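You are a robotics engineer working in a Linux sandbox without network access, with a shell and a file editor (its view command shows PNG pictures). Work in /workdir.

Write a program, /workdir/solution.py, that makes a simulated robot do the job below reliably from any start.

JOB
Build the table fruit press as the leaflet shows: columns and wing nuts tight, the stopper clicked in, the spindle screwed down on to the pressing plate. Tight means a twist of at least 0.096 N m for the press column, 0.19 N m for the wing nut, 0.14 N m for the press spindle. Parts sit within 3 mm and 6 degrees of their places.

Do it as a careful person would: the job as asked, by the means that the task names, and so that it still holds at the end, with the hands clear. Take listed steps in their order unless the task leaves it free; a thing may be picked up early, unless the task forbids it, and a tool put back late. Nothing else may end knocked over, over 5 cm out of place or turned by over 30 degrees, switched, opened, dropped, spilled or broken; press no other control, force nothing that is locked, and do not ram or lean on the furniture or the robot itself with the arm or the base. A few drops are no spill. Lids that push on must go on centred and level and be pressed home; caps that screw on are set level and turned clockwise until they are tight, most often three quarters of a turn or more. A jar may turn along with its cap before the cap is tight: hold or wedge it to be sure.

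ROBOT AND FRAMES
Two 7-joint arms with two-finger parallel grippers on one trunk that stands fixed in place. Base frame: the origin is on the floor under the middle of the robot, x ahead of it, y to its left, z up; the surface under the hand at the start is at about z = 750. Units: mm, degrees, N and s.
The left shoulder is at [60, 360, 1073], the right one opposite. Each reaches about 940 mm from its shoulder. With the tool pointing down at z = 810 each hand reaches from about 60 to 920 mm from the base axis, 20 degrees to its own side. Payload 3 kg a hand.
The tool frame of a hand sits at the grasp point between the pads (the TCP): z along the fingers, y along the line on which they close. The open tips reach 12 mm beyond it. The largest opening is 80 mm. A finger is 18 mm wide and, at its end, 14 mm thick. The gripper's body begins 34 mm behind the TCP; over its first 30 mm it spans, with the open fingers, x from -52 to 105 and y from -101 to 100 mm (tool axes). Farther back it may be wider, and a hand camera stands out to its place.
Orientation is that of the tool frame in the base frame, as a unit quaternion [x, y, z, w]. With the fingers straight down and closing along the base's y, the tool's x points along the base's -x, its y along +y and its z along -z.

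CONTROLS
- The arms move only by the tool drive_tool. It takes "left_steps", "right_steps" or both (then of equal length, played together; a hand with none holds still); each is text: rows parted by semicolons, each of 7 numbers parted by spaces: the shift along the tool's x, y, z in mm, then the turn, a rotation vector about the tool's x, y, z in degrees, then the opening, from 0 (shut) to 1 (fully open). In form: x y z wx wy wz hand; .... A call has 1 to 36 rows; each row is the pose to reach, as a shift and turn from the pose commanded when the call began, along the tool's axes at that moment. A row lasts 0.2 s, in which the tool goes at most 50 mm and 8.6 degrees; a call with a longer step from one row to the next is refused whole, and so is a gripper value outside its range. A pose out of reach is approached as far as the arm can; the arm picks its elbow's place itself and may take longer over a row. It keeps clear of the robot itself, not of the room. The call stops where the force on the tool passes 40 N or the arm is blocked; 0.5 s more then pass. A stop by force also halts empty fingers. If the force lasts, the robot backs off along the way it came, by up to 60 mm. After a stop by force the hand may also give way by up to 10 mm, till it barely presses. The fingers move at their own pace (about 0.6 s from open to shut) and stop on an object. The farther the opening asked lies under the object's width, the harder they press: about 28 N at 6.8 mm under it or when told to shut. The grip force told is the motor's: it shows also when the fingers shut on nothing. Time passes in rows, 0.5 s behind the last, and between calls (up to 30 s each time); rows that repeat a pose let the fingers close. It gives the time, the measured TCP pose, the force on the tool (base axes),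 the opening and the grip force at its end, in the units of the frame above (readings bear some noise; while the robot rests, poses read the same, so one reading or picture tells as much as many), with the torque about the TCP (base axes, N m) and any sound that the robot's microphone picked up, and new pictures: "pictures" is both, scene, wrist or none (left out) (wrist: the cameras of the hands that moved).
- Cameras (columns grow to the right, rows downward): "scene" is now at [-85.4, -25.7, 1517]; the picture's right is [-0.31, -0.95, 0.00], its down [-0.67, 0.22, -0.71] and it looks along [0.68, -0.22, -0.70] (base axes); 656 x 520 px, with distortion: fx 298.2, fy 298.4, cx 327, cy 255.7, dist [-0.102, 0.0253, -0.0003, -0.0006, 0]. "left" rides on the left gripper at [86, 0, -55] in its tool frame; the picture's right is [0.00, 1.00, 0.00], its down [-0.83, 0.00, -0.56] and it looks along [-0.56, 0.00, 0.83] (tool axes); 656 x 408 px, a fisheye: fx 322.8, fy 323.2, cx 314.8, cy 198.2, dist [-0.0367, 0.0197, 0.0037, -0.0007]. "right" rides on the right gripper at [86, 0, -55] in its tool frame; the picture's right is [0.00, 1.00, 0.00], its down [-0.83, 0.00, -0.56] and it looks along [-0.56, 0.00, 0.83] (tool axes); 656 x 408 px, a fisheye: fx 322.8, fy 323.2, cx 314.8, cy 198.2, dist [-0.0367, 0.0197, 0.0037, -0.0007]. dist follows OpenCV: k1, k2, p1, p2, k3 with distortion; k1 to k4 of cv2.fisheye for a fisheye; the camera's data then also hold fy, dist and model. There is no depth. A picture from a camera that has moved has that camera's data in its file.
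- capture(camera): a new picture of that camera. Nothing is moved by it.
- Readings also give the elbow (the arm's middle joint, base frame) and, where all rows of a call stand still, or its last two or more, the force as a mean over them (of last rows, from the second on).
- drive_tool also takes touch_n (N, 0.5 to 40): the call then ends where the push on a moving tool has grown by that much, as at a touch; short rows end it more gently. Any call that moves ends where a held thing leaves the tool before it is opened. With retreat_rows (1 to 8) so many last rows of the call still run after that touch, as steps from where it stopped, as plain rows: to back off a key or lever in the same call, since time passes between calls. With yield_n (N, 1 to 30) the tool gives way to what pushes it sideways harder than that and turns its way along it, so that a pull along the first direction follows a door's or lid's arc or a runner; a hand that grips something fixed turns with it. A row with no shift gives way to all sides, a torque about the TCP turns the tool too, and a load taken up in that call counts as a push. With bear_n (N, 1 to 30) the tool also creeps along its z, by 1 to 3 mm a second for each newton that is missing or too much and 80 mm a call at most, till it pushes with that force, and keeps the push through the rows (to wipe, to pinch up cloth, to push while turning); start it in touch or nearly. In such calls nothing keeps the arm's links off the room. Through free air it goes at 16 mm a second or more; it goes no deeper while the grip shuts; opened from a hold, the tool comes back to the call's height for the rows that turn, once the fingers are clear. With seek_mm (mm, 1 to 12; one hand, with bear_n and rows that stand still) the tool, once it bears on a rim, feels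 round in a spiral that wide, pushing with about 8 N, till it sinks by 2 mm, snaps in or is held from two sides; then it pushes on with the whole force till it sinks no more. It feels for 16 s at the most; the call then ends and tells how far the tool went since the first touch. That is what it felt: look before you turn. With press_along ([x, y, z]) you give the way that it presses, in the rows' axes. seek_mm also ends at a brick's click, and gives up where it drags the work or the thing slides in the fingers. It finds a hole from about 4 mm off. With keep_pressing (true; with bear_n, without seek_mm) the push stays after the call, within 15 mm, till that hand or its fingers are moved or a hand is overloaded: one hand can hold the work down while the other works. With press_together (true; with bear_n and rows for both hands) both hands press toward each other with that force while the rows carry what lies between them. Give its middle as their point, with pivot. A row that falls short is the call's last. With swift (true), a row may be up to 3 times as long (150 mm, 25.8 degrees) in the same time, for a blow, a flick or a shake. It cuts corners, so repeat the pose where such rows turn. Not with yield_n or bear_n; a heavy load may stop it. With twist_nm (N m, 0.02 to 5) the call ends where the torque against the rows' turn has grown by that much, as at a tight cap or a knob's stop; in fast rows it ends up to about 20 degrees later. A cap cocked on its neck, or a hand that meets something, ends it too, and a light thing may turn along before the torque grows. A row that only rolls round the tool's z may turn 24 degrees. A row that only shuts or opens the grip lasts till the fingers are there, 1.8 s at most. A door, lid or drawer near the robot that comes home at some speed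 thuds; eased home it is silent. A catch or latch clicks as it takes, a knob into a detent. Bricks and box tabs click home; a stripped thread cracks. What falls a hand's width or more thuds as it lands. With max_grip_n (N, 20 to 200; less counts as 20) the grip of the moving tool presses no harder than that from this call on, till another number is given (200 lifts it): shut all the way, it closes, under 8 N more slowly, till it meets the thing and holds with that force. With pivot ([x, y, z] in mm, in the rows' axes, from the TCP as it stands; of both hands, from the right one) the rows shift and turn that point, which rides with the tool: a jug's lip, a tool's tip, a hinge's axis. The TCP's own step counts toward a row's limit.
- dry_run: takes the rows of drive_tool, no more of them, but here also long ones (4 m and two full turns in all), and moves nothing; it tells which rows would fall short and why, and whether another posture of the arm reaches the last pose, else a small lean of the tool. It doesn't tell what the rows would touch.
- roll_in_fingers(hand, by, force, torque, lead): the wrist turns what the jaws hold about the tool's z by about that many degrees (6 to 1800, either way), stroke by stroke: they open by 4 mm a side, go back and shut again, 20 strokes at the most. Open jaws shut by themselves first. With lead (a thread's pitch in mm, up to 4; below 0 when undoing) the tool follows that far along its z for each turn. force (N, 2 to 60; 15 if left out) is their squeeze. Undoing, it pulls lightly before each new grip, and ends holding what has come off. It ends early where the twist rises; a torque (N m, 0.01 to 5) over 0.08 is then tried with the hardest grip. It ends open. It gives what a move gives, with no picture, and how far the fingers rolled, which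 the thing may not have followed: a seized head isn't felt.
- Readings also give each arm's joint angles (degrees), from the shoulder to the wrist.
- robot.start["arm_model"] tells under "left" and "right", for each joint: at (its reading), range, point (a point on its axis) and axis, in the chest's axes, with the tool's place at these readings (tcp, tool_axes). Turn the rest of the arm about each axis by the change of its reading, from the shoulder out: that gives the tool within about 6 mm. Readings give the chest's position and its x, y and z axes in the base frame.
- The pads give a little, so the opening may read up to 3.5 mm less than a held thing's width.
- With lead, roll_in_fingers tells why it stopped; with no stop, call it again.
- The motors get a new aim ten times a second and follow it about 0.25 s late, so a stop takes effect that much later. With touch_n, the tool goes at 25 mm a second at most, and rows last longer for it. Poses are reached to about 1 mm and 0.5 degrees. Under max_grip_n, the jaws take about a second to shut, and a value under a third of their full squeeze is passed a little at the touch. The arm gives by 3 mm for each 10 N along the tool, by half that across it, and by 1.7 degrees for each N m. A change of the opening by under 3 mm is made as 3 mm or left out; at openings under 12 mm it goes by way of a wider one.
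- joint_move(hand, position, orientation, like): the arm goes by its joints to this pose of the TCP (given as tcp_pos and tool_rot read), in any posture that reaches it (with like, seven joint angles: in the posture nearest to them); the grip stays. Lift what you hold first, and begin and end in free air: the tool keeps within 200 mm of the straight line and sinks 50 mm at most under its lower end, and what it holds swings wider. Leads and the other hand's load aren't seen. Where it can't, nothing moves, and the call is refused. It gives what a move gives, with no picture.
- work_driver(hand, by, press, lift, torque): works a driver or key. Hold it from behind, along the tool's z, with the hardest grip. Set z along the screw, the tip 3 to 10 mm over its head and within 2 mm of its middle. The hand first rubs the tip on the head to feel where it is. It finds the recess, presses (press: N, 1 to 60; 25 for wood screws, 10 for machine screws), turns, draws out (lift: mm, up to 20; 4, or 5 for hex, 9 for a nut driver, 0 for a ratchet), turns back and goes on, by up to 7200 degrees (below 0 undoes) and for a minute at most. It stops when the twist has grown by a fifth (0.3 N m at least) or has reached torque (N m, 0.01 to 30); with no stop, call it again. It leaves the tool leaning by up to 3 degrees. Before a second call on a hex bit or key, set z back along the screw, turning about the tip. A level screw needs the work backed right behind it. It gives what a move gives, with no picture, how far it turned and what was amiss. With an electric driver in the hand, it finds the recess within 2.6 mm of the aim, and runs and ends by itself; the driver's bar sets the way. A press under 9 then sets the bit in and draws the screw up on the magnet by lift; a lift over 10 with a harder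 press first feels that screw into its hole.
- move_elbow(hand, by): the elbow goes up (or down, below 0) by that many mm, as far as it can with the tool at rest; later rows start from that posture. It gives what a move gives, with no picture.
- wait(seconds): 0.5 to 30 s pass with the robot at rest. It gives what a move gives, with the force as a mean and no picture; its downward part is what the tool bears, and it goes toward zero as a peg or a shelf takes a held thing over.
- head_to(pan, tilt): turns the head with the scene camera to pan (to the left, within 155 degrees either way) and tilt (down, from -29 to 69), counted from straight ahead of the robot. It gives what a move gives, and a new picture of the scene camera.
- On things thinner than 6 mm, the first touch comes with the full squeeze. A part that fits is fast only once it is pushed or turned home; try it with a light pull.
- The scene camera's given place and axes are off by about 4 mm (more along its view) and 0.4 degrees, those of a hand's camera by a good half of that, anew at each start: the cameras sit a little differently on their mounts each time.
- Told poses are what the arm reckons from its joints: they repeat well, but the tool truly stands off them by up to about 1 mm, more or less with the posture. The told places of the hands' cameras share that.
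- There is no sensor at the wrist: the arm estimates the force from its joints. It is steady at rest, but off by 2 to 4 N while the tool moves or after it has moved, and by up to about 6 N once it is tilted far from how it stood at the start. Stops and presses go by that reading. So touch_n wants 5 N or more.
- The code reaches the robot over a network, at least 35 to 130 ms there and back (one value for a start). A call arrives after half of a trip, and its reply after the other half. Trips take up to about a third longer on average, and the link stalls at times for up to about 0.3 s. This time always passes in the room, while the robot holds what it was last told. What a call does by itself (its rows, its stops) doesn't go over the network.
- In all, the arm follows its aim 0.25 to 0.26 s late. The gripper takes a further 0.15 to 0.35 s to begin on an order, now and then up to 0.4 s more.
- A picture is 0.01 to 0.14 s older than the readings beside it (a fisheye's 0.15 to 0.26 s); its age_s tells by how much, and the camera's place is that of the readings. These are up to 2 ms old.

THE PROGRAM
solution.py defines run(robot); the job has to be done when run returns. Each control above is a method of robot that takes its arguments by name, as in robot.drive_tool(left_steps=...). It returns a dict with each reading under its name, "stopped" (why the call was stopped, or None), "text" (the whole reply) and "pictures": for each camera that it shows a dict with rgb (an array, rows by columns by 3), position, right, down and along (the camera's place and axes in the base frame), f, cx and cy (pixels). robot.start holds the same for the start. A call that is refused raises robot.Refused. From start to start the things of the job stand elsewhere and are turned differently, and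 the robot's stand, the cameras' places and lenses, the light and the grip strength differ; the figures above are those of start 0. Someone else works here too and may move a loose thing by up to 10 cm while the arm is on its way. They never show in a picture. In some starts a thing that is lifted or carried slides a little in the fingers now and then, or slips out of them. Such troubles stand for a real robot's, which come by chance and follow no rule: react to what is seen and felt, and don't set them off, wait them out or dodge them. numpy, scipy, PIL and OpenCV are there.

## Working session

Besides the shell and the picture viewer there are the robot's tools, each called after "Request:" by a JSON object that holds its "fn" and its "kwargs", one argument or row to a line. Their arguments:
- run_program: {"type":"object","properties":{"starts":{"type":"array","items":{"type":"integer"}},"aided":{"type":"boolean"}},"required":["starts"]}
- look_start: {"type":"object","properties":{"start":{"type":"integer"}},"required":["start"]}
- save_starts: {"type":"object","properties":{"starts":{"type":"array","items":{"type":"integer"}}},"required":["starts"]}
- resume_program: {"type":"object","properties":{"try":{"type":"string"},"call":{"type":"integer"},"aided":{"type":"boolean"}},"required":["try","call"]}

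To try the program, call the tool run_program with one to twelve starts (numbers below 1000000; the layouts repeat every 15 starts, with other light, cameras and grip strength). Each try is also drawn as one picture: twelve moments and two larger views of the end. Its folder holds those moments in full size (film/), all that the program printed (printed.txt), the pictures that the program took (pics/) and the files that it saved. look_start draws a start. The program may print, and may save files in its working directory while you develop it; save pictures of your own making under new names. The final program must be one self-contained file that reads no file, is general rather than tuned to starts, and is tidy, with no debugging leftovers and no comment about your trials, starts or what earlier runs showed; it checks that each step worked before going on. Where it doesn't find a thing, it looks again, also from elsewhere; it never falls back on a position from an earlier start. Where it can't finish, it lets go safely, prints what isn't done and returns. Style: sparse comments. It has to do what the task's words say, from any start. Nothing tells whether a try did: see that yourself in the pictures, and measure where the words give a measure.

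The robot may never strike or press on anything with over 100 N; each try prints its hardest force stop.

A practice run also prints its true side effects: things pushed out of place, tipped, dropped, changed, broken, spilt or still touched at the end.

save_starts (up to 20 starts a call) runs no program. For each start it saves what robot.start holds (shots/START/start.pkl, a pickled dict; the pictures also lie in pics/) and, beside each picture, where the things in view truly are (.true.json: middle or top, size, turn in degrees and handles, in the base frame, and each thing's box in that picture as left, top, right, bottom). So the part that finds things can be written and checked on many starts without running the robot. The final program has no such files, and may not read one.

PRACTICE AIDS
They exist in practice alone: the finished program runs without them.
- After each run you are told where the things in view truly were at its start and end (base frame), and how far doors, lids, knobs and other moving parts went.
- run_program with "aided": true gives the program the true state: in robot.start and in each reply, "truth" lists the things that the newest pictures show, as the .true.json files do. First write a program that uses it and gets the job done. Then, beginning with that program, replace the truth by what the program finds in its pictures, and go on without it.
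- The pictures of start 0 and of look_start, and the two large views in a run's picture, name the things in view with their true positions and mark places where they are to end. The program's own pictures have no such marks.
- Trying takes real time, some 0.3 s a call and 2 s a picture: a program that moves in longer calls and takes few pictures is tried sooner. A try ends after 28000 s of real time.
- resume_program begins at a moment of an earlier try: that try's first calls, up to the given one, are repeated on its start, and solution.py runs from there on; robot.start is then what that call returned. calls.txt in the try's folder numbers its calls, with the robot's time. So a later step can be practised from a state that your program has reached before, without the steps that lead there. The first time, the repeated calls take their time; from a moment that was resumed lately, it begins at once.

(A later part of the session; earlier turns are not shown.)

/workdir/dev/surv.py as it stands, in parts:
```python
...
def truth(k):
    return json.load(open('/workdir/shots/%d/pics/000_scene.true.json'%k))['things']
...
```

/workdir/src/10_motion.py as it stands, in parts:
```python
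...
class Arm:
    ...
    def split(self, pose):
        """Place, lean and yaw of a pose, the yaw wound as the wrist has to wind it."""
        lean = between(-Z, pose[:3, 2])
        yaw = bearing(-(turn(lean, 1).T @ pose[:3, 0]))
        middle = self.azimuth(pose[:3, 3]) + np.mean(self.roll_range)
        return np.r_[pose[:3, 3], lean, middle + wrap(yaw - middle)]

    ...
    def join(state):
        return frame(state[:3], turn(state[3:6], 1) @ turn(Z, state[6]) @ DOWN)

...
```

```bash
cd /workdir; cat src/30_vision.py src/35_world.py
```

```text
# ---------------------------------------------------------------- pictures

BINS = 8


def pierced(points, eye, planes):
    """Which lines of sight from the points to the eye pass through one of the solids."""
    if not len(planes) or not len(points):
        return np.zeros(len(points), bool)
    flat = planes.reshape(-1, 4).astype(np.float32)
    near = (points.astype(np.float32) @ flat[:, :3].T + flat[:, 3] + 0.5).reshape(len(points), *planes.shape[:2])
    far = (flat[:, :3] @ eye.astype(np.float32) + flat[:, 3] + 0.5).reshape(planes.shape[:2])
    crossing = near / (near - far + 1e-9)
    enter = np.where(near > 0, np.where(far < 0, crossing, 2), 0).max(2)
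    leave = np.where(far > 0, crossing, 1).min(2)
    return (enter < leave).any(1)


class View:
    """A picture from a hand's camera, with the edges in it."""

    def __init__(self, picture, correction=np.eye(4), gap=None):
        self.rgb = picture['rgb'].astype(np.float32)
        self.focal = np.array([picture['f'], picture.get('fy', picture['f'])])
        self.centre = np.array([picture['cx'], picture['cy']])
        self.dist = picture['dist']
        self.fisheye = picture.get('model') == 'fisheye'
        axes = Rotation.from_matrix(np.array([picture[k] for k in ('right', 'down', 'along')]).T).as_matrix()
        self.told = frame(picture['position'], axes)
        self.pose = self.told @ correction
        self.gap, self.hand = gap, []
        if gap is not None:
            tool = self.told @ inverse(LENS)
            self.hand = [Thing(PALM, tool)] + [Thing(FINGER, tool @ finger) for finger in fingers(gap - 1)]
        self.hidden = self.strange = self.gaps = self.maps = None

    @property
    def eye(self):
        return self.pose[:3, 3]

    def pixels(self, local):
        x, y, z = local[..., 0], local[..., 1], local[..., 2]
        k, r = self.dist, np.hypot(x, y) + 1e-9
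        if self.fisheye:
            angle = np.minimum(np.arctan2(r, z), 1.5)
            s = angle * angle
            bent = angle * (1 + s * (k[0] + s * (k[1] + s * (k[2] + s * k[3]))))
        else:
            slope = np.minimum(r / np.maximum(z, 1e-6), 2)
            s = slope * slope
            bent = slope * (1 + s * (k[0] + s * (k[1] + s * k[4])))
        return local[..., :2] * (bent / r)[..., None] * self.focal + self.centre

    def project(self, points):
        return self.pixels((points - self.eye) @ self.pose[:3, :3])

    def inside(self, uv, border=5):
        size = np.array(self.rgb.shape[1::-1])
        return ((uv > border) & (uv < size - 1 - border)).all(-1) & (norm(uv - self.centre, axis=-1) < 345 - border)

    def cell(self, uv):
        return (np.clip(uv[..., 1] + 0.5, 0, self.rgb.shape[0] - 1).astype(int),
                np.clip(uv[..., 0] + 0.5, 0, self.rgb.shape[1] - 1).astype(int))

    def shows(self, point):
        uv = self.project(point)
        return self.inside(uv, 12) and not self.hidden[self.cell(uv)]

    def blockers(self, things, at, radius):
        """The planes of the solids that may stand between the camera and a ball."""
        found = [np.zeros((0, 18, 4))]
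        for thing in things + self.hand:
            planes = thing.shape.planes @ inverse(thing.pose)
            ends = planes @ np.array([[*at, 1], [*self.eye, 1]]).T
            steps = np.linspace(0, 1, 25)
            distance = (ends[..., :1] * (1 - steps) + ends[..., 1:] * steps).max(1)
            found.append(planes[(distance < radius * (1 - steps) + norm(at - self.eye) / 48).any(1)])
        return np.concatenate(found)

    def outline(self, shape, pose, blockers=None, most=None):
        """The visible edge points of a shape: places, directions and lengths."""
        edges = shape.edges
        eye = carry(inverse(pose), self.eye)
        sight = eye - edges[:, :3]
        one, two = (sight * edges[:, 6:9]).sum(1) > 0, (sight * edges[:, 9:12]).sum(1) > 0
        edges = edges[(one != two) | (one & (edges[:, 12] > 0))]
        stride = -(-len(edges) // most) if most and len(edges) else 1
        edges = edges[::stride]
        points = carry(pose, edges[:, :3])
        keep = self.inside(self.project(points))
        if blockers is not None:
            keep[keep] = ~pierced(points[keep], self.eye, np.r_[shape.planes @ inverse(pose), blockers])
        return points[keep], edges[keep, 3:6] @ pose[:3, :3].T, edges[keep, 13] * stride

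    def across(self, points, directions):
        """Pixels of edge points, the unit normals there, and pixels to the millimetre along the edge."""
        uv = self.project(points)
        along = (self.project(points + 0.1 * directions) - uv) * 10
        scale = norm(along, axis=-1) + 1e-9
        return uv, along[..., ::-1] * [-1, 1] / scale[..., None], scale

    def trace(self, uv, normals, reach):
        """How far along each normal the picture has its edge, and how clear that edge is."""
        steps = np.arange(-reach - 2, reach + 2.1, 0.5)
        profile = 0
        for side in (-1, 0, 1):
            grid = uv[:, None] + normals[:, None] * steps[:, None] + side * (normals[:, ::-1] * [-1, 1])[:, None]
            profile = profile + cv2.remap(self.rgb, grid.astype(np.float32), None, cv2.INTER_LINEAR) / 3
        slope = norm(gaussian_filter1d(profile, 1.4, axis=1, order=1), axis=2)
        contrast = slope / (profile.mean((1, 2))[:, None] + 40)
        peak = (slope[:, 1:-1] >= slope[:, :-2]) & (slope[:, 1:-1] > slope[:, 2:]) & (abs(steps[1:-1]) <= reach)
        worth = peak * np.sqrt(contrast[:, 1:-1]) * np.exp(-(steps[1:-1] / reach) ** 2)
        rows, best = np.arange(len(uv)), worth.argmax(1) + 1
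        a, b, c = slope[rows, best - 1], slope[rows, best], slope[rows, best + 1]
        offset = steps[best] + 0.5 * np.clip((a - c) / (2 * (a - 2 * b + c) - 1e-9), -1, 1)
        return offset, np.clip(contrast[rows, best] / 0.03 - 0.35, 0, 1) * (worth.max(1) > 0)

    def edges(self):
        """Edge pixels by direction."""
        soft = cv2.GaussianBlur(self.rgb, (0, 0), 0.8)
        gx, gy = (cv2.Sobel(soft, cv2.CV_32F, *order, scale=0.125) for order in ((1, 0), (0, 1)))
        xx, yy, xy = (gx * gx).sum(2), (gy * gy).sum(2), (gx * gy).sum(2)
        angle = 0.5 * np.arctan2(2 * xy, xx - yy)
        size = np.sqrt((xx + yy + np.hypot(xx - yy, 2 * xy)) / 2) / (cv2.blur(soft.mean(2), (5, 5)) + 40)
        low = max(0.022, 3.2 * np.percentile(size, 35))
        thin = cv2.Canny((1000 * size * np.cos(angle)).astype(np.int16), (1000 * size * np.sin(angle)).astype(np.int16),
                         1000 * low, 1700 * low, L2gradient=True) > 0
        return [thin & (abs(wrap(np.degrees(angle) - 180 * k / BINS, 180)) < 19) for k in range(BINS)]

    @staticmethod
    def bin(normals):
        return np.round(np.arctan2(normals[..., 1], normals[..., 0]) * BINS / np.pi).astype(int) % BINS

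    def cover(self, things, grow=3):
        """The pixels that the things take up."""
        mask = np.zeros(self.rgb.shape[:2], np.uint8)
        for thing in things:
            for piece in thing.shape.pieces:
                points = carry(thing.pose, piece)
                uv = self.project(points[(points - self.eye) @ self.pose[:3, 2] > -5])
                if len(uv):
                    cv2.fillConvexPoly(mask, cv2.convexHull(np.round(uv).astype(np.int32)), 1)
        return cv2.dilate(mask, np.ones((2 * grow + 1,) * 2, np.uint8)) > 0

    def explain(self, things):
        """Keeps the edges that the known things do not account for."""
        known = np.zeros((BINS, *self.rgb.shape[:2]), np.uint8)
        for thing in things:
            points, directions, _ = self.outline(thing.shape, thing.pose)
            bins = self.bin(self.across(points, directions)[1])
            for step in np.linspace(-1.5, 1.5, 5):
                known[(bins, *self.cell(self.project(points + step * directions)))] = 1
        known = known | np.roll(known, 1, 0) | np.roll(known, -1, 0)
        self.hidden = self.cover(self.hand + [thing for thing in things if thing.shape in (LABEL, LEAFLET)])
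        self.strange = np.array([edges & ~self.hidden & (cv2.dilate(mask, np.ones((5, 5), np.uint8)) == 0)
                                 for edges, mask in zip(self.edges, known)])
        self.gaps = np.array([cv2.distanceTransform((~edges).astype(np.uint8), cv2.DIST_L2, 3) for edges in self.strange])
        self.maps = {}

    def support(self, blur):
        """By direction, how much nearer each pixel is to an unexplained edge than chance has it."""
        blur = max(1.0, round(blur * 2) / 2)
        if blur not in self.maps:
            near = np.exp(-0.5 * (self.gaps / np.float32(blur)) ** 2)
            self.maps[blur] = near - cv2.GaussianBlur(near.mean(0), (0, 0), 3 + blur)
        return self.maps[blur]


def nudge(change):
    return frame(change[:3], turn(change[3:], 1))


def fit(shape, pose, views, things, spread, pivot=None, reaches=(6, 4, 3, 2, 2), lens_spread=None, most=300):
    """Moves a shape till its edges lie on those in the pictures.

    `spread` is how far it may be off, in mm and degrees about the axes of `pivot`. With `lens_spread`
    the views' common mounting error is found along with it.
    """
    pivot = frame(carry(pose, shape.middle)) if pivot is None else pivot
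    prior = 1 / np.maximum(np.r_[spread, np.zeros(6) if lens_spread is None else lens_spread], 1e-4) ** 2
    blockers = [view.blockers(things, carry(pose, shape.middle), shape.radius + 5) for view in views]
    change = np.zeros(12)
    if lens_spread is not None:
        lens = inverse(views[0].told) @ views[0].pose
        change[6:] = [*lens[:3, 3], *rotvec(lens[:3, :3])]
    found = pose
    for reach in reaches:
        slopes, offsets, weights = [np.zeros((0, 12))], [[]], [[]]
        outlines = [(view, 1, view.outline(shape, found, planes, most)) for view, planes in zip(views, blockers)]
        if lens_spread is not None:
            outlines += [(view, 0, view.outline(PAD, view.told @ inverse(LENS) @ finger))
                         for view in views for finger in fingers(view.gap)]
        for view, free, (points, directions, lengths) in outlines:
            if not len(points):
                continue
            uv, normals, scale = view.across(points, directions)
            offset, clear = view.trace(uv, normals, reach)
            pull = np.stack([((view.project(points + 0.1 * axis) - uv) * normals).sum(1) * 10 for axis in np.eye(3)], 1)
            parts = []
            for sign, about in ((free, pivot @ frame(change[:3])), (-1, view.pose)):
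                parts += [sign * pull @ about[:3, :3],
                          sign * np.radians(np.cross(points - about[:3, 3], pull)) @ about[:3, :3]]
            slopes.append(np.hstack(parts))
            offsets.append(offset)
            weights.append(clear * np.minimum(lengths * scale / 5, 1) * (1 if free else 10))
        slopes, offsets, weights = map(np.concatenate, (slopes, offsets, weights))
        step = np.zeros(12)
        for _ in range(5):
            trust = weights / (1 + ((offsets - slopes @ step) / (0.3 * reach)) ** 2) ** 2
            step = np.linalg.solve(slopes.T * trust @ slopes + np.diag(prior), slopes.T * trust @ offsets - prior * change)
        change += step
        found = pivot @ nudge(change[:6]) @ inverse(pivot) @ pose
        if lens_spread is not None:
            for view in views:
                view.pose = view.told @ nudge(change[6:])
    return found


def agreement(shape, pose, views, things):
    """The share of a shape's visible edges that the pictures confirm."""
    good = shown = 0
    for view in views:
        blockers = view.blockers(things, carry(pose, shape.middle), shape.radius)
        points, directions, lengths = view.outline(shape, pose, blockers, 300)
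        if len(points):
            uv, normals, scale = view.across(points, directions)
            good += view.support(1.2)[(view.bin(normals), *view.cell(uv))] @ (lengths * scale)
            shown += lengths @ scale
    return good / (shown + 40)


def sweep(shape, pose, shifts, views, blur):
    """How well the pictures bear out a shape at each of the shifts."""
    good, shown = np.zeros(len(shifts)), 40
    for view in views:
        points, directions, lengths = view.outline(shape, pose, np.zeros((0, 18, 4)), int(50 + shape.radius))
        if len(points):
            _, normals, scale = view.across(points, directions)
            uv = view.project(points + shifts[:, None])
            support = view.support(blur * view.focal[0] / norm(points - view.eye, axis=1).mean())
            good += (support[(view.bin(normals), *view.cell(uv))] * view.inside(uv)) @ (lengths * scale)
            shown += lengths @ scale
    return good / shown


def grid(xs, ys):
    return np.stack(np.meshgrid(xs, ys, [0.0], indexing='ij'), -1).reshape(-1, 3)


def slide(shape, pose, shifts, yaws, views, blur):
    """The best of the poses that are shifted and turned from the given one."""
    turned = [frame(pose[:3, 3], turn(Z, yaw) @ pose[:3, :3]) for yaw in yaws]
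    scores = np.array([sweep(shape, one, shifts, views, blur) for one in turned])
    yaw, shift = np.unravel_index(scores.argmax(), scores.shape)
    return moved(turned[yaw], shifts[shift])


def red_disc(view, height):
    """Where a picture shows a red disc like the press's tray near that height, and how clearly."""
    xs, ys = np.arange(350, 1050, 5), np.arange(-650, 650, 5)
    points = grid(xs, ys) + height * Z
    uv = view.project(points)
    red, green, blue = view.rgb[view.cell(uv)].T
    shown = view.inside(uv) & ((points - view.eye) @ view.pose[:3, 2] > 0)
    mask = ((red > 1.7 * green + 5) & (red > 1.5 * blue) & shown).reshape(len(xs), len(ys)).astype(np.float32)
    radius = 5 * norm(np.mgrid[-26:27, -26:27], axis=0)
    disc, ring = radius < 85, (radius > 100) & (radius < 130)
    score = cv2.filter2D(mask, -1, disc / disc.sum() - 0.5 * ring / ring.sum())
    return points[score.argmax()], score.max()


def find_fingers(views):
    """Sets the views right, roughly, by where they show the black pads end."""
    side, tip = np.linspace(-5, 8, 6), np.linspace(3, 8, 4)
    dark = np.r_[np.outer(side, Z) + [8.7, 8.5, 0], np.outer(tip, Y) + [8.7, 0, 7.6], np.outer(tip, Y) + [-7.4, 0, -6.3]]
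    light = dark + np.repeat([[0, 1.6, 0], [0, 0, 2.4], [-2.6, 0, 0]], [6, 4, 4], 0)
    shifts, score = np.mgrid[-9:9.1:0.75, -9:9.1:0.75, -9:9.1:0.75].reshape(3, -1).T, 0
    for view in views:
        grey = np.log(view.rgb.mean(2) + 10)
        for points, sign in ((light, 1), (dark, -1)):
            points = points + view.gap / 2 * Y
            local = carry(inverse(LENS), np.r_[points, points * [1, -1, 1]])
            score = score + sign * grey[view.cell(view.pixels(local - shifts[:, None]))].sum(1)
    for view in views:
        view.pose = view.told @ frame(shifts[np.argmax(score)])


# ---------------------------------------------------------------- the things on the table

class Grip:
    """Where the middle of the pads meets a part. With no `axis` they may close from any side of it.

    A `rough` grip serves only to lay the part down elsewhere; a `coaxial` one lets the wrist screw it.
    """

    def __init__(self, point, axis, width, cost=0.0, rough=False, coaxial=False):
        self.point, self.axis, self.width = np.array(point, float), axis, width
        self.cost, self.rough, self.coaxial = cost, rough, coaxial


class Kind:
    """`rests` are the ways in which it can lie, each with the turn after which it looks the same."""

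    def __init__(self, name, shape, rests, grips, least):
        self.name, self.shape, self.rests, self.grips, self.least = name, shape, rests, grips, least


class Part(Thing):
    def __init__(self, kind, pose=None):
        super().__init__(kind.shape, pose)
        self.kind, self.name = kind, kind.name
        self.mounted = self.in_stand = False


LEVEL, FLIPPED = np.eye(3), turn(X, 180)
KINDS = {kind.name: kind for kind in (
    Kind('stopper', STOPPER, [(turn(X, 86), 360), (FLIPPED, 0)],
         [Grip((0, 0, 31.5), None, 17.5), Grip((0, 0, 34), None, 17.5, 0.4), Grip((0, 0, 36), None, 17.5, 1.2),
          Grip((0, 0, 13), None, 15.4, 1, rough=True), Grip((0, 0, 19.2), Z, 38.4, 2, rough=True)], 0.3),
    Kind('column', COLUMN, [(LEVEL, 0), (SIDEWAYS, 360)],
         [Grip((0, 0, 94), None, 15.7, coaxial=True), Grip((0, 0, 75), None, 15.7, rough=True)], 0.15),
    Kind('slat', SLAT, [(turn(Y, 90), 180), (SIDEWAYS, 180), (LEVEL, 180)],
         [Grip((0, 0, 78), X, 8.4), Grip((0, 0, 66), Y, 22.6, 1, rough=True),
          Grip((0, 0, 66), X, 8.4, 1, rough=True)], 0.3),
    Kind('hoop', HOOP, [(LEVEL, 180)],
         [Grip((x, 0, 13), Y, 13.6) for x in (-70, 70)]
         + [Grip(53 * heading(a) + 13 * Z, heading(a), 13, 2, rough=True) for a in (45, 90, 135, 225, 270, 315)], 0.3),
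    Kind('plate', PLATE, [(LEVEL, 0), (turn(X, 107), 360)],
         [Grip((0, 0, 84), None, 27.8), Grip((0, 0, 90), None, 27.8, 0.5), Grip((0, 0, 55), None, 27.8, 1, rough=True)], 0.3),
    Kind('bar', BAR, [(LEVEL, 180), (turn(Y, 90), 360)],
         [Grip((0, 0, 13), X, 30), Grip((0, 25, 9), Z, 18, 2, rough=True)]
         + [Grip((0, 0, 11), turn(Y, a) @ X, 30 + abs(a) / 4, abs(a) / 4, rough=True) for a in (-20, -14, -8, 8, 14, 20)], 0.3),
    Kind('nut', NUT, [(LEVEL, 180), (turn(X, 112), 360)],
         [Grip((0, 0, 10.7), Y, 16.1, coaxial=True), Grip((0, 0, 16), X, 38.4, 1, rough=True)]
         + [Grip((x, 0, 17), Y, 3.5, 3, rough=True) for x in (-17, 17)], 0.25),
    Kind('spindle', SPINDLE, [(turn(X, 86), 360)],
         [Grip((0, 0, 72), Y, 19.5, coaxial=True), Grip((0, 0, 44), None, 11.5, rough=True),
          Grip((0, 0, 38), None, 11.5, 0.7, rough=True), Grip((0, 0, 69.7), Z, 19.5, 3, rough=True)], 0.25))}


@functools.lru_cache(300)
def footprint(shape, pose_bytes):
    """The top of a shape at each millimetre, as pieces of a height map."""
    pose, patches = np.frombuffer(pose_bytes).reshape(4, 4), []
    for points, planes in zip(shape.pieces, shape.planes @ inverse(pose)):
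        cells = carry(pose, points)[:, :2] - Relief.CORNER
        low = np.clip(cells.min(0) - 5, 0, Relief.SIZE).astype(int)
        high = np.clip(cells.max(0) + 6, 0, Relief.SIZE).astype(int)
        x, y = (np.arange(low[k], high[k], dtype=np.float32) + Relief.CORNER[k] for k in (0, 1))
        top, bottom = np.inf, -np.inf
        for a, b, c, d in np.unique(planes, axis=0).tolist():
            level = -(a * x[:, None] + b * y + d) / (c if abs(c) > 1e-4 else 1e-4)
            top, bottom = (np.minimum(top, level), bottom) if c > -1e-4 else (top, np.maximum(bottom, level))
        patches.append((np.s_[low[0]:high[0], low[1]:high[1]], np.where(top >= bottom, top, 0)))
    return patches


class Relief:
    """A height map of things, which can be read with the things widened or narrowed."""
    CORNER, SIZE = (200, -1000), (1100, 2000)

    def __init__(self, things):
        self.maps = {0: np.zeros(self.SIZE, np.float32)}
        for thing in things:
            for cells, top in footprint(thing.shape, thing.pose.tobytes()):
                np.maximum(self.maps[0][cells], top, out=self.maps[0][cells])

    def height(self, points, widen=0):
        if widen not in self.maps:
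            form = cv2.MORPH_ELLIPSE if abs(widen) < 10 else cv2.MORPH_RECT
            kernel = cv2.getStructuringElement(form, (2 * abs(widen) + 1,) * 2)
            self.maps[widen] = (cv2.dilate if widen > 0 else cv2.erode)(self.maps[0], kernel)
        return self.maps[widen][tuple(np.clip(points[..., k] - self.CORNER[k] + 0.5, 0, self.SIZE[k] - 1).astype(int)
                                      for k in (0, 1))]

    def rise(self, points, widen=0):
        """How far the points have to rise to be clear."""
        return (self.height(points, widen) - points[..., 2]).max(-1)


def oddness(views, things, points):
    """How thickly unexplained edges lie about each point, in the views that show it."""
    levels = []
    for view in views:
        uv, distance = view.project(points), norm(points - view.eye, axis=1)
        shown = view.inside(uv, 12) & ~view.hidden[view.cell(uv)] & (distance < 480)
        dense = cv2.GaussianBlur(view.strange.any(0).astype(np.float32), (0, 0), 9)
        levels.append(np.where(shown, np.minimum(dense[view.cell(uv)], 0.1), np.nan))
    count = np.isfinite(levels).sum(0)
    return (np.nansum(np.sqrt(levels), 0) / (count + 0.5)) ** 2


def guesses(kind, at, views, ground, rests):
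    """Likely poses of a part near a point, resting on the ground, the best first."""
    shape, found = kind.shape, []
    step = 1.2 + shape.radius / 17
    shifts = grid(*[step * np.arange(-7, 8)] * 2)
    around = np.array([heading(a) for a in range(0, 360, 30)])
    levels = np.maximum(ground.height(at + 0.8 * shape.radius * around), at[2] - 14)
    slope = np.minimum(levels, at[2] + 14) @ around
    tilts = [np.eye(3)]
    if norm(slope) > 8:
        tilts += [turn(np.cross(slope, Z) / norm(slope), share * np.degrees(12 / shape.radius)) for share in (0.35, 0.7)]
    for (rest, period), tilt in itertools.product(rests, tilts):
        for yaw in range(0, max(period, 1), 12):
            rot = tilt @ turn(Z, yaw) @ rest
            pose = frame(at - rot @ shape.middle, rot)
            points = carry(pose, shape.points[::len(shape.points) // 80 + 1])
            rise = ground.rise(points + shifts[:, None], -3)
            scores = sweep(shape, moved(pose, np.median(rise) * Z), shifts + np.outer(rise - np.median(rise), Z),
                           views, 0.7 * step)
            best = scores.argmax()
            found.append((scores[best], moved(pose, shifts[best] + rise[best] * Z), len(tilts) > 1))
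    return sorted(found, key=lambda guess: -guess[0])


def locate(kind, views, things, near=None, reach=1000, rests=None):
    """The pose in which the views best show a part that is not among the things, and how well they do."""
    ground = Relief([thing for thing in things if not isinstance(thing, Part)])
    points = grid(np.arange(300, 1150, 5), np.arange(-950, 950, 5))
    points[:, 2] = ground.height(points, 6)
    points = points[(points[:, 2] > 0) & (Relief([t for t in things if t.shape is LEAFLET]).height(points) == 0)]
    if near is not None:
        points = points[norm((points - near)[:, :2], axis=1) < reach]
    for view in views:
        view.explain(things)
    heat = oddness(views, things, points + 8 * Z)
    shape, best = kind.shape, (0, None)
    for _ in range(10):
        if not len(heat) or heat.max() < 0.004 or best[0] > kind.least + 0.22:
            break
        at = points[heat.argmax()]
        for _ in range(3):
            close = norm((points - at)[:, :2], axis=1) < 1.2 * shape.radius
            at = heat[close] ** 2 @ points[close] / (heat[close] ** 2).sum()
        heat[heat.argmax()] = 0
        heat[norm((points - at)[:, :2], axis=1) < 8 + 0.6 * shape.radius] = 0
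        at[2] = ground.height(at)
        sharp = sorted((view for view in views if view.shows(at + 8 * Z)), key=lambda view: norm(view.eye - at))[:5]
        for score, pose, uneven in guesses(kind, at, sharp, ground, rests or kind.rests)[:4]:
            if score > 0.4 * kind.least:
                tilt = 8 if uneven else 1
                pose = fit(shape, pose, sharp, things, (4, 4, 3 if uneven else 1, tilt, tilt, 10), reaches=(7, 5, 4, 3, 2))
                best = max(best, (agreement(shape, pose, sharp, things), pose), key=lambda one: one[0])
    return best
```

```bash
cd /workdir; cat dev/expC_body.py; cat dev/surv.py dev/t10.py dev/dl.py; cat build.sh; ls runs; ls dev
```

```text
np.set_printoptions(suppress=True,precision=2,linewidth=200)
import time
T0=time.time()
def show(A,tag):
    std=('time','left_','right_','chest','head pan','left joints','right joints','stops so')
    ex=[l[:150] for l in A.reply['text'].split('\n') if not l.startswith(std)]
    s=A.split(A.pose)
    print(tag,int(time.time()-T0),A.reply['time'],s[:3],'yaw %.1f'%s[6],'gap',A.gap,A.reply[A.side+'_gripper_force'],'F',A.force,'Tz',A.reply[A.side+'_ft_torque'][2],ex)
def truth(A,*names):
    for t in A.reply.get('truth',[]):
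        if any(n in t['name'] for n in names): print('   ',t['name'],t['centre'],t['yaw'],t['tilt'],t['foot_top_z'])
C=np.array([630,-210,0.])
def hop(R,goal,z,**kw):
    return R.move(at_height(R.aim,max(z,R.aim[2,3])),at_height(goal,max(z,goal[2,3])),goal,**kw)
def column(R,col,st,V):
    hop(R,upright([*col,875],100),960,opening=36); R.move(upright([*col,859],100),step=20,degrees=8)
    R.fingers(0,pictures='wrist',max_grip_n=200)
    top=R.azimuth(np.array([*st,0]))+195
    g=upright([*st,914],top); hop(R,g,925); R.settle(g,[0,0,60]); R.feel(-24*Z,pictures='wrist'); show(R,'col touch')
    if R.pose[2,3]>904: R.bear(8,seek_mm=3); show(R,'seek')
    n=3 if V%2 else 5
    for k in range(n):
        R.roll(300,opening=0,wait=3*(k>0),**({'max_grip_n':20} if V%4==0 else {})); show(R,'tw')
        R.fingers(25); R.roll(-300); R.shift(-Z*(1 if k<3 else 0),rest=0) if k<3 else 0
    R.fingers(25,max_grip_n=200)
    R.tighten(500,.2,1.25); show(R,'tight')
    if V==3:
        for tq in (.4,.7): R.tighten(40,tq,1.25); show(R,'hard')
def slats(R,V):
    slots=[(x,y) for y in (-22,24,70,116,162) for x in (552,608)]
    for k,(sx,sy) in enumerate(slots):
      try:
        th=[0,36,-36,72,-72,108,-108,144,-144,180][k]
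        yaw={0:90,36:-54,-36:54,72:-18,-72:18,108:18,-108:-18,144:54,-144:-54,180:90}[th]
        yaw={36:126,-36:54,144:54,-144:126}.get(th,yaw)
        hop(R,upright([sx,sy,848],90),975,opening=22); R.settle(upright([sx,sy,848],90),within=.5)
        R.fingers(0,pictures='wrist'); show(R,'slat grip')
        g=upright(C+50*heading(th)+890*Z,yaw)
        hop(R,g,975); R.settle(g,[0,0,82]); R.robot.capture(camera='right')
        R.feel(-26*Z); show(R,'touch')
        if R.pose[2,3]>873: R.bear(8,seek_mm=3); show(R,'seek')
        R.fingers(18)
      except Dropped: show(R,'DROP'); R.robot.capture(camera='right'); R.fingers(22)
    R.shift(90*Z,pictures='wrist'); truth(R,'slat')
def plate(R,V):
    hop(R,upright([792,-420,848],45),990,opening=48); R.fingers(0,pictures='wrist')
    g=upright(C+966*Z,45); hop(R,g,1030); R.settle(g,[0,0,86]); R.robot.capture(camera='right')
    R.feel(-100*Z,step=5,pictures='wrist'); show(R,'plate'); R.fingers(40)
def bar(R,V):
    g=upright([780,-210,789],90); hop(R,g,1000,opening=48); R.settle(g); R.fingers(0,pictures='wrist')
    g=upright(C+947*Z,90); hop(R,g,965); R.settle(g); R.robot.capture(camera='right'); R.feel(-42*Z,pictures='wrist'); show(R,'bar'); truth(R,'bar','column')
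    if R.pose[2,3]>920: R.bear(8,seek_mm=3); show(R,'seek')
    R.fingers(44)
def nut(R,V):
    g=upright([706,-578,775.5],90); hop(R,g,990,opening=32); R.settle(g); R.fingers(0,pictures='wrist'); show(R,'nut')
    g=upright(C+[0,-105,944],135); hop(R,g,960); R.settle(g); R.robot.capture(camera='right'); R.feel(-22*Z,step=3,pictures='wrist'); show(R,'nut touch')
    if R.pose[2,3]>936: R.bear(8,seek_mm=3); show(R,'seek')
    R.aim=upright([*R.aim[:2,3],R.aim[2,3]],135)@np.eye(4) if 0 else R.aim
    for k in range(14):
        ok=R.roll(180,opening=0,wait=3*(k>0),twist_nm=.35 if V%2 else .5,rate=15 if k>4 else 23); show(R,'tw')
        if not ok: break
        R.fingers(45); R.roll(-180); R.shift(-.62*Z,rest=0,**({'pictures':'wrist'} if k%2 else {}))
    R.robot.wait(seconds=.5); R.robot.capture(camera='right')
    for k in range(3 if V<2 else 10): R.roll(5,rate=2.5,wait=0); show(R,'slow')
    R.robot.capture(camera='right'); R.fingers(45); R.shift(40*Z,pictures='wrist')
def spindle(R,V):
    s=heading(-42); p=np.array([491.8,-548.4,777.5])+s*24; g=frame(p,turn(Z,138)@turn(Y,47)@DOWN)
    hop(R,g@frame(-50*Z),1000,opening=24); R.move(g,step=20,degrees=8); R.settle(g); R.fingers(0,pictures='wrist'); show(R,'spindle')
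    g=frame([607,-515.7,840],turn(Y,-45)@DOWN); hop(R,g,900); R.settle(g,[30,0,30]); R.feel(-32*Z,pictures='wrist'); show(R,'holder')
    if R.pose[2,3]>828: R.bear(8,seek_mm=4); show(R,'seek')
    R.fingers(30); R.move(R.aim@frame(-50*Z),pictures='wrist')
    g=upright([615,-515.7,838],90); hop(R,g,900,opening=32); R.settle(g); R.fingers(0,pictures='wrist'); show(R,'regrip')
    g=upright(C+996*Z,140); hop(R,g,1010); R.settle(g,[0,0,75]); R.robot.capture(camera='right'); R.feel(-30*Z,pictures='wrist'); show(R,'sp touch')
    if R.pose[2,3]>982: R.bear(8,seek_mm=3); show(R,'seek')
    for k in range(12):
        ok=R.roll(180,sink=2 if k<6 else 1,opening=0,wait=3*(k>0),twist_nm=.35 if V%2 else .5,rate=15 if k>3 else 23); show(R,'tw')
        if not ok: break
        R.fingers(32); a=R.aim; b=a@frame(rot=turn(Z,-180))
        R.move(moved(a,20*Z),moved(a,22*Z),moved(b,22*Z),b,degrees=23,pictures='wrist')
    for k in range(3 if V<2 else 10): R.roll(5,rate=2.5); show(R,'slow')
    R.fingers(32); R.shift(40*Z,pictures='wrist')
def run(robot):
    L,R=Arm(robot,'left'),Arm(robot,'right')
    V=int(robot.start['pictures']['scene']['f']*10)%4; print('V',V)
    L.move(upright([450,450,1100],0))
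    for g in (upright([950,-200,800],0),upright([630,-210,900],-130),frame([880,-160,790],turn(Z,90)@DOWN)):
        ps=R.steps(R.aim,[g],300,80); print(robot.dry_run(**R.rows(ps,[80]*len(ps))))
    for f,a in ((column,([615,-400],[630,-315])),(column,([680,-400],[630,-105])),(slats,()),(plate,()),(bar,()),(nut,()),(spindle,())):
        try: f(R,*a,V)
        except Dropped: show(R,'DROP'); robot.capture(camera='right'); R.fingers(40)
        except robot.Refused as e: print('REFUSED',e); R.fingers(40)
    print('\n'*60)
from dl import *
import pickle
def truth(k):
    return json.load(open('/workdir/shots/%d/pics/000_scene.true.json'%k))['things']
def load(k):
    fs=sorted(glob.glob('/workdir/runs/010_start%d/pics/*.png'%k))
    L=[V(f,np.eye(4)) for f in fs if 'left' in f and '000_' not in f]
    R=[V(f,np.eye(4)) for f in fs if 'right' in f and '000_' not in f]
    return View(camlib.load(fs[2])),L,R
def calib(k):
    sc,L,R=load(k)
    at,_=red_disc(sc,795); pose=frame((*at[:2],762))
    vs=R[:4]; find_fingers(vs)
    for v in vs: v.explain([])
    pose=slide(BASE,pose,grid(*[np.arange(-32,33,4)]*2),(-8,-4,0,4,8),vs,4)
    pose=fit(BASE,pose,vs,[],(10,10,8,.01,.01,5),pose,(8,6,4),None,500)
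    pose=fit(BASE,pose,vs,[],(10,10,8,.01,.01,5),pose,(4,3,3,2,2),(4,4,4,.5,.5,.5),500)
    lr=inverse(R[0].told)@R[0].pose
    for v in R: v.pose=v.told@lr
    base=Thing(BASE,pose)
    bp=fit(BOARD,pose,R,[base],(1.5,1.5,.01,.01,.01,1),pose,most=800)
    find_fingers(L)
    fit(BOARD,bp,L,[base]+[Thing(SLAT,bp@s) for s in SLOTS],(.5,.5,.5,.01,.01,.1),bp,(6,4,3,2,2),(4,4,4,.5,.5,.5),800)
    return pose,bp,lr,inverse(L[0].told)@L[0].pose
def ready(k):
    pose,bp,lr,ll=pickle.load(open('/workdir/dev/cal.pkl','rb'))[k]
    sc,L,R=load(k)
    for v in R: v.pose=v.told@lr
    for v in L: v.pose=v.told@ll
    return sc,L,R,pose,bp
if __name__=='__main__':
  out={}
  for k in (1,2,3,5,6,7,9,11,12,13):
    out[k]=calib(k); print(k,out[k][3][:3,3],rotvec(out[k][3][:3,:3]))
  pickle.dump(out,open('/workdir/dev/cal.pkl','wb'))
from surv import *
def fixed(k):
    sc,L,R,pose,bp=ready(k)
    T=[Thing(BASE,pose),Thing(BOARD,bp),Thing(LABEL,bp),Thing(TABLE,bp@frame((-174,0,-12)))]
    sc.explain(T)
    p=slide(LEAFLET,bp@frame((265,0,-12)),grid(np.arange(-60,61,10),np.arange(-400,401,10)),np.arange(-24,25,3),[sc],8)
    p=fit(LEAFLET,p,[sc],T,(20,20,.1,.1,.1,5),p,(8,6,4,3))
    p=fit(LEAFLET,p,L+R,T,(10,10,.1,.1,.1,3),p,(10,8,6,4,3))
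    T.append(Thing(LEAFLET,p))
    T+=[Part(KINDS['slat'],bp@s) for s in SLOTS]+[Part(KINDS['column'],bp@frame((x,-190,0))) for x in (-15,50)]+[Part(KINDS['bar'],bp@frame((150,0,10)))]
    return sc,L,R,T
if __name__=='__main__':
  ims=[]; out={}
  for k in map(int,sys.argv[1:]):
    sc,L,R,T=fixed(k); print(k,'leaflet',carry(inverse(T[1].pose),T[4].pose[:3,3]))
    for name,vs in (('hoop',L),('plate',R),('spindle',R),('stopper',R),('nut',R),('nut',R)):
        t=time.time(); s,p=locate(KINDS[name],vs,T)
        if p is None: print(name,'none'); ims.append(np.zeros((10,10,3),np.uint8)); continue
        P=Part(KINDS[name],p); T.append(P)
        tr=[(np.array(x['centre'])-P.middle,x['tilt']) for x in truth(k) if name in x['name']]
        print('  ',name,'%.2f'%s,P.middle,'tilt %.0f'%norm(between(p[:3,2],Z)),tr,'%.1fs'%(time.time()-t))
        v=min((v for v in vs if v.shows(P.middle)),key=lambda v:norm(v.eye-P.middle))
        ims.append(draw(v,[P],P.middle,P.shape.radius*1.3,300,others=T))
    out[k]=[(t.name if isinstance(t,Part) else None,t.pose) for t in T]
    pickle.dump(out[k],open('/workdir/dev/world%d.pkl'%k,'wb'))
  sheet(ims,6,'/workdir/v.png')
import sys; sys.path.insert(0,'/workdir/dev')
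from sol import *
import sol
import camlib, glob, json, time
from camlib import sheet
np.set_printoptions(suppress=True,precision=2,linewidth=200)
def V(f,corr=None,gap=79.9):
    if not f.startswith('/'): 
        r,n=f.split(':'); f=glob.glob('/workdir/runs/%s/pics/%s_*.png'%(r,n))[0]
    d=camlib.load(f)
    if corr is None: corr=nudge(np.array(camlib.CAL0['left' if 'left' in f else 'right']))
    v=View(d,corr,gap); v.f=f; return v
def draw(v,things,at=None,r=60,size=400,occl=True,gamma=.8,others=[]):
    if at is None: s=size/408; o=np.zeros(2); W,H=int(656*s),size
    else:
        rp=r*323/norm(at-v.eye); s=size/2/rp; o=v.project(np.array(at,float))-rp; W=H=size
    im=cv2.warpAffine(v.rgb,np.float32([[s,0,-o[0]*s],[0,s,-o[1]*s]]),(W,H),flags=cv2.INTER_CUBIC)
    im=np.ascontiguousarray((255*np.clip(im/255,0,1)**gamma).astype(np.uint8))
    for t in things:
        b=v.blockers([x for x in things+others if x is not t],t.middle,t.shape.radius) if occl else None
        P,T,L=v.outline(t.shape,t.pose,b)
        for p,q in zip(v.project(P-T*.35),v.project(P+T*.35)):
            cv2.line(im,tuple(((p-o)*s*16).astype(int)),tuple(((q-o)*s*16).astype(int)),(0,255,255),1,cv2.LINE_AA,4)
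    return im
C0=frame((630,-210,762))
#!/bin/sh
cd /workdir; cat src/[0-9]*.py > dev/sol.py
002_start0
003_start0
004_start0
005_start0
006_start0
007_start0
008_start0
009_start0
009_start15
010_start0
010_start1
010_start11
010_start12
010_start13
010_start15
010_start2
010_start3
010_start5
010_start6
010_start7
010_start9
011_start105
011_start120
011_start135
011_start15
011_start150
011_start30
011_start45
011_start60
011_start75
011_start90
cal.pkl
calib_try.py
camlib.py
dimfit.py
dl.py
expB.py
expC_body.py
lib0.py
sol.py
surv.py
t1.py
t10.py
t2.py
t3.py
t4.py
t5.py
t6.py
t7.py
t8.py
t9.py
world1.pkl
world2.pkl
world3.pkl
world5.pkl
world6.pkl
```

View /workdir/start0/pics/000_scene.png

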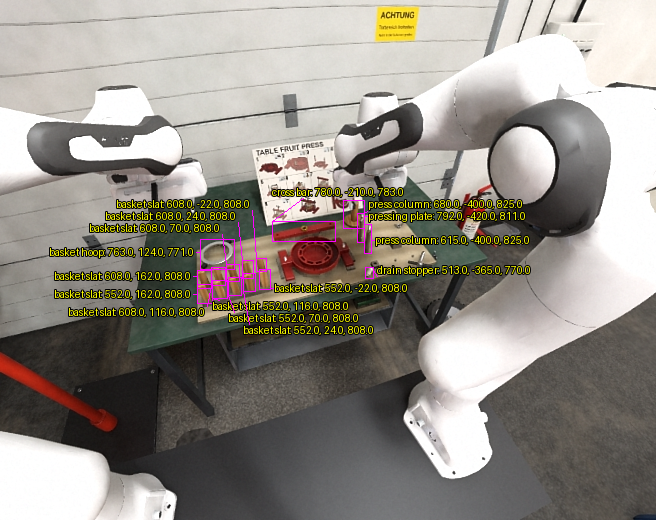

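```bash
cd /workdir; sh build.sh; cat > dev/t11.py <<'E'
from surv import *
for k in range(15):
    T=truth(k); bar=[t for t in T if 'bar' in t['name']]
    sl=[t for t in T if 'slat' in t['name']]
    out=[]
    for t in T:
        if 'slat' in t['name'] or 'column' in t['name']: continue
        out.append('%s %s y%d t%d'%(t['name'].split()[-1],[int(x) for x in t['centre']],t['yaw'],t['tilt']))
    print(k,'slat0',min([(t['centre'][1],t['centre'][0]) for t in sl]),' | '.join(out))
E
python dev/t11.py; python dev/t10.py 7 9 11 12 13
```

```text
0 slat0 (-22.0, 552.0) hoop [763, 124, 771] y-133 t0 | plate [792, -420, 811] y-8 t0 | bar [780, -210, 783] y-90 t0 | stopper [513, -365, 770] y-148 t85
1 slat0 (128.0, 552.0) hoop [816, 263, 771] y-120 t0 | plate [699, -492, 807] y157 t15 | bar [780, -60, 783] y-90 t0 | stopper [802, -231, 770] y-19 t85
2 slat0 (78.0, 552.0) hoop [790, 272, 769] y-134 t9 | plate [643, -485, 811] y-165 t0 | bar [780, -110, 783] y-90 t0 | stopper [725, -318, 770] y26 t85
3 slat0 (28.0, 552.0) hoop [792, 123, 771] y2 t0 | plate [747, -505, 811] y-152 t0 | bar [780, -160, 783] y-90 t0 | stopper [806, -318, 770] y50 t85
4 slat0 (-22.0, 552.0) hoop [802, 166, 769] y-39 t9 | plate [720, -584, 811] y60 t0 | bar [780, -210, 783] y-90 t0 | stopper [512, -139, 770] y-137 t85
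5 slat0 (28.0, 652.0) hoop [827, 233, 771] y142 t0 | plate [911, -512, 811] y-164 t0 | bar [880, -160, 783] y-90 t0 | stopper [751, -529, 770] y-110 t85
6 slat0 (78.0, 552.0) hoop [782, 284, 769] y29 t9 | plate [798, -396, 811] y123 t0 | bar [780, -110, 783] y-90 t0 | stopper [767, -589, 758] y132 t85
7 slat0 (128.0, 552.0) hoop [737, 219, 771] y-44 t0 | plate [723, -430, 811] y-177 t0 | bar [780, -60, 783] y-90 t0 | stopper [722, -283, 770] y-7 t85
8 slat0 (78.0, 552.0) hoop [727, 159, 771] y-173 t0 | plate [715, -435, 811] y-90 t0 | bar [780, -110, 783] y-90 t0 | stopper [722, -273, 770] y26 t85
9 slat0 (28.0, 552.0) hoop [690, 173, 771] y0 t0 | plate [650, -592, 807] y13 t15 | bar [780, -160, 783] y-90 t0 | stopper [510, -454, 770] y-146 t85
10 slat0 (128.0, 552.0) hoop [756, 310, 771] y47 t0 | plate [777, -326, 811] y8 t0 | bar [780, -60, 783] y-90 t0 | stopper [473, -429, 758] y-162 t85
11 slat0 (78.0, 552.0) hoop [825, 237, 771] y-124 t11 | plate [723, -419, 811] y-151 t0 | bar [780, -110, 783] y-90 t0 | stopper [587, -544, 758] y-58 t85
12 slat0 (128.0, 552.0) hoop [752, 245, 771] y78 t0 | plate [793, -280, 811] y-74 t0 | bar [780, -60, 783] y-90 t0 | stopper [825, -50, 767] y14 t125
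13 slat0 (178.0, 602.0) hoop [838, 385, 768] y-88 t9 | plate [658, -410, 811] y10 t0 | bar [830, -10, 783] y-90 t0 | stopper [516, 66, 758] y159 t85
14 slat0 (28.0, 602.0) hoop [829, 198, 771] y163 t0 | plate [809, -532, 811] y23 t0 | bar [830, -160, 783] y-90 t0 | stopper [731, -387, 770] y-3 t85
7 leaflet [266.58  89.12 -11.97]
   hoop 0.54 [736.86 219.22 772.08] tilt 1 [(array([ 0.14, -0.22, -1.08]), 0)] 1.5s
   plate 0.61 [ 722.65 -429.62  810.74] tilt 0 [(array([ 0.35, -0.38,  0.26]), 0)] 5.8s
   spindle 0.46 [ 813.33 -295.44  769.45] tilt 88 [] 8.0s
   stopper 0.29 [ 721.19 -283.59  769.92] tilt 86 [(array([0.81, 0.59, 0.08]), 85)] 4.7s
   nut 0.34 [ 682.94 -332.49  771.15] tilt 0 [] 6.5s
   nut 0.31 [ 469.22 -403.48  757.63] tilt 123 [] 6.8s
9 leaflet [245.6  118.83 -12.07]
   hoop 0.55 [689.76 172.56 771.69] tilt 0 [(array([ 0.24,  0.44, -0.69]), 0)] 1.2s
   plate 0.59 [ 650.32 -593.15  805.24] tilt 14 [(array([-0.32,  1.15,  1.76]), 15)] 4.6s
   spindle 0.34 [ 760.34 -539.32  767.72] tilt 83 [] 8.4s
   stopper 0.36 [ 509.56 -454.16  770.43] tilt 86 [(array([ 0.44,  0.16, -0.43]), 85)] 4.4s
   nut 0.39 [ 770.24 -395.63  771.11] tilt 0 [] 6.1s
   nut 0.36 [ 490.84 -253.56  771.52] tilt 1 [] 6.4s
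11 leaflet [264.03 -16.37 -12.02]
   hoop 0.48 [823.3  236.73 770.92] tilt 9 [(array([1.7 , 0.27, 0.08]), 11)] 8.2s
   plate 0.50 [ 721.52 -416.75  810.35] tilt 0 [(array([ 1.48, -2.25,  0.65]), 0)] 8.3s
   spindle 0.41 [ 818.88 -419.59  765.4 ] tilt 79 [] 8.9s
   stopper 0.36 [ 584.82 -542.8   757.97] tilt 86 [(array([ 2.18, -1.2 ,  0.03]), 85)] 4.1s
   nut 0.41 [ 495.69 -266.67  772.41] tilt 1 [] 6.5s
   nut 0.30 [ 515.75 -540.33  758.36] tilt 124 [] 5.6s
12 leaflet [263.41 -41.11 -11.95]
   hoop 0.53 [752.88 245.13 773.07] tilt 1 [(array([-0.88, -0.13, -2.07]), 0)] 1.2s
   plate 0.52 [ 792.98 -281.35  809.66] tilt 0 [(array([0.02, 1.35, 1.34]), 0)] 9.3s
   spindle 0.34 [ 502.24 -290.79  771.48] tilt 86 [] 10.3s
   stopper 0.18 [831.78 -50.82 762.72] tilt 61 [(array([-6.78,  0.82,  4.28]), 125)] 4.6s
   nut 0.42 [ 572.9  -437.52  771.33] tilt 0 [] 6.2s
   nut 0.38 [ 703.61 -304.57  770.55] tilt 0 [] 6.5s
13 leaflet [278.2   88.76 -12.03]
   hoop 0.42 [838.15 384.52 768.58] tilt 8 [(array([-0.15,  0.48, -0.58]), 9)] 7.5s
   plate 0.61 [ 658.43 -411.49  809.31] tilt 0 [(array([-0.43,  1.49,  1.69]), 0)] 2.8s
   spindle 0.41 [ 849.05 -166.54  771.14] tilt 84 [] 6.8s
   stopper 0.35 [514.16  67.33 757.56] tilt 81 [(array([ 1.84, -1.33,  0.44]), 85)] 5.0s
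   nut 0.30 [ 791.25 -260.47  771.74] tilt 0 [] 6.9s
   nut 0.26 [ 518.98 -279.76  756.79] tilt 126 [] 7.0s
```

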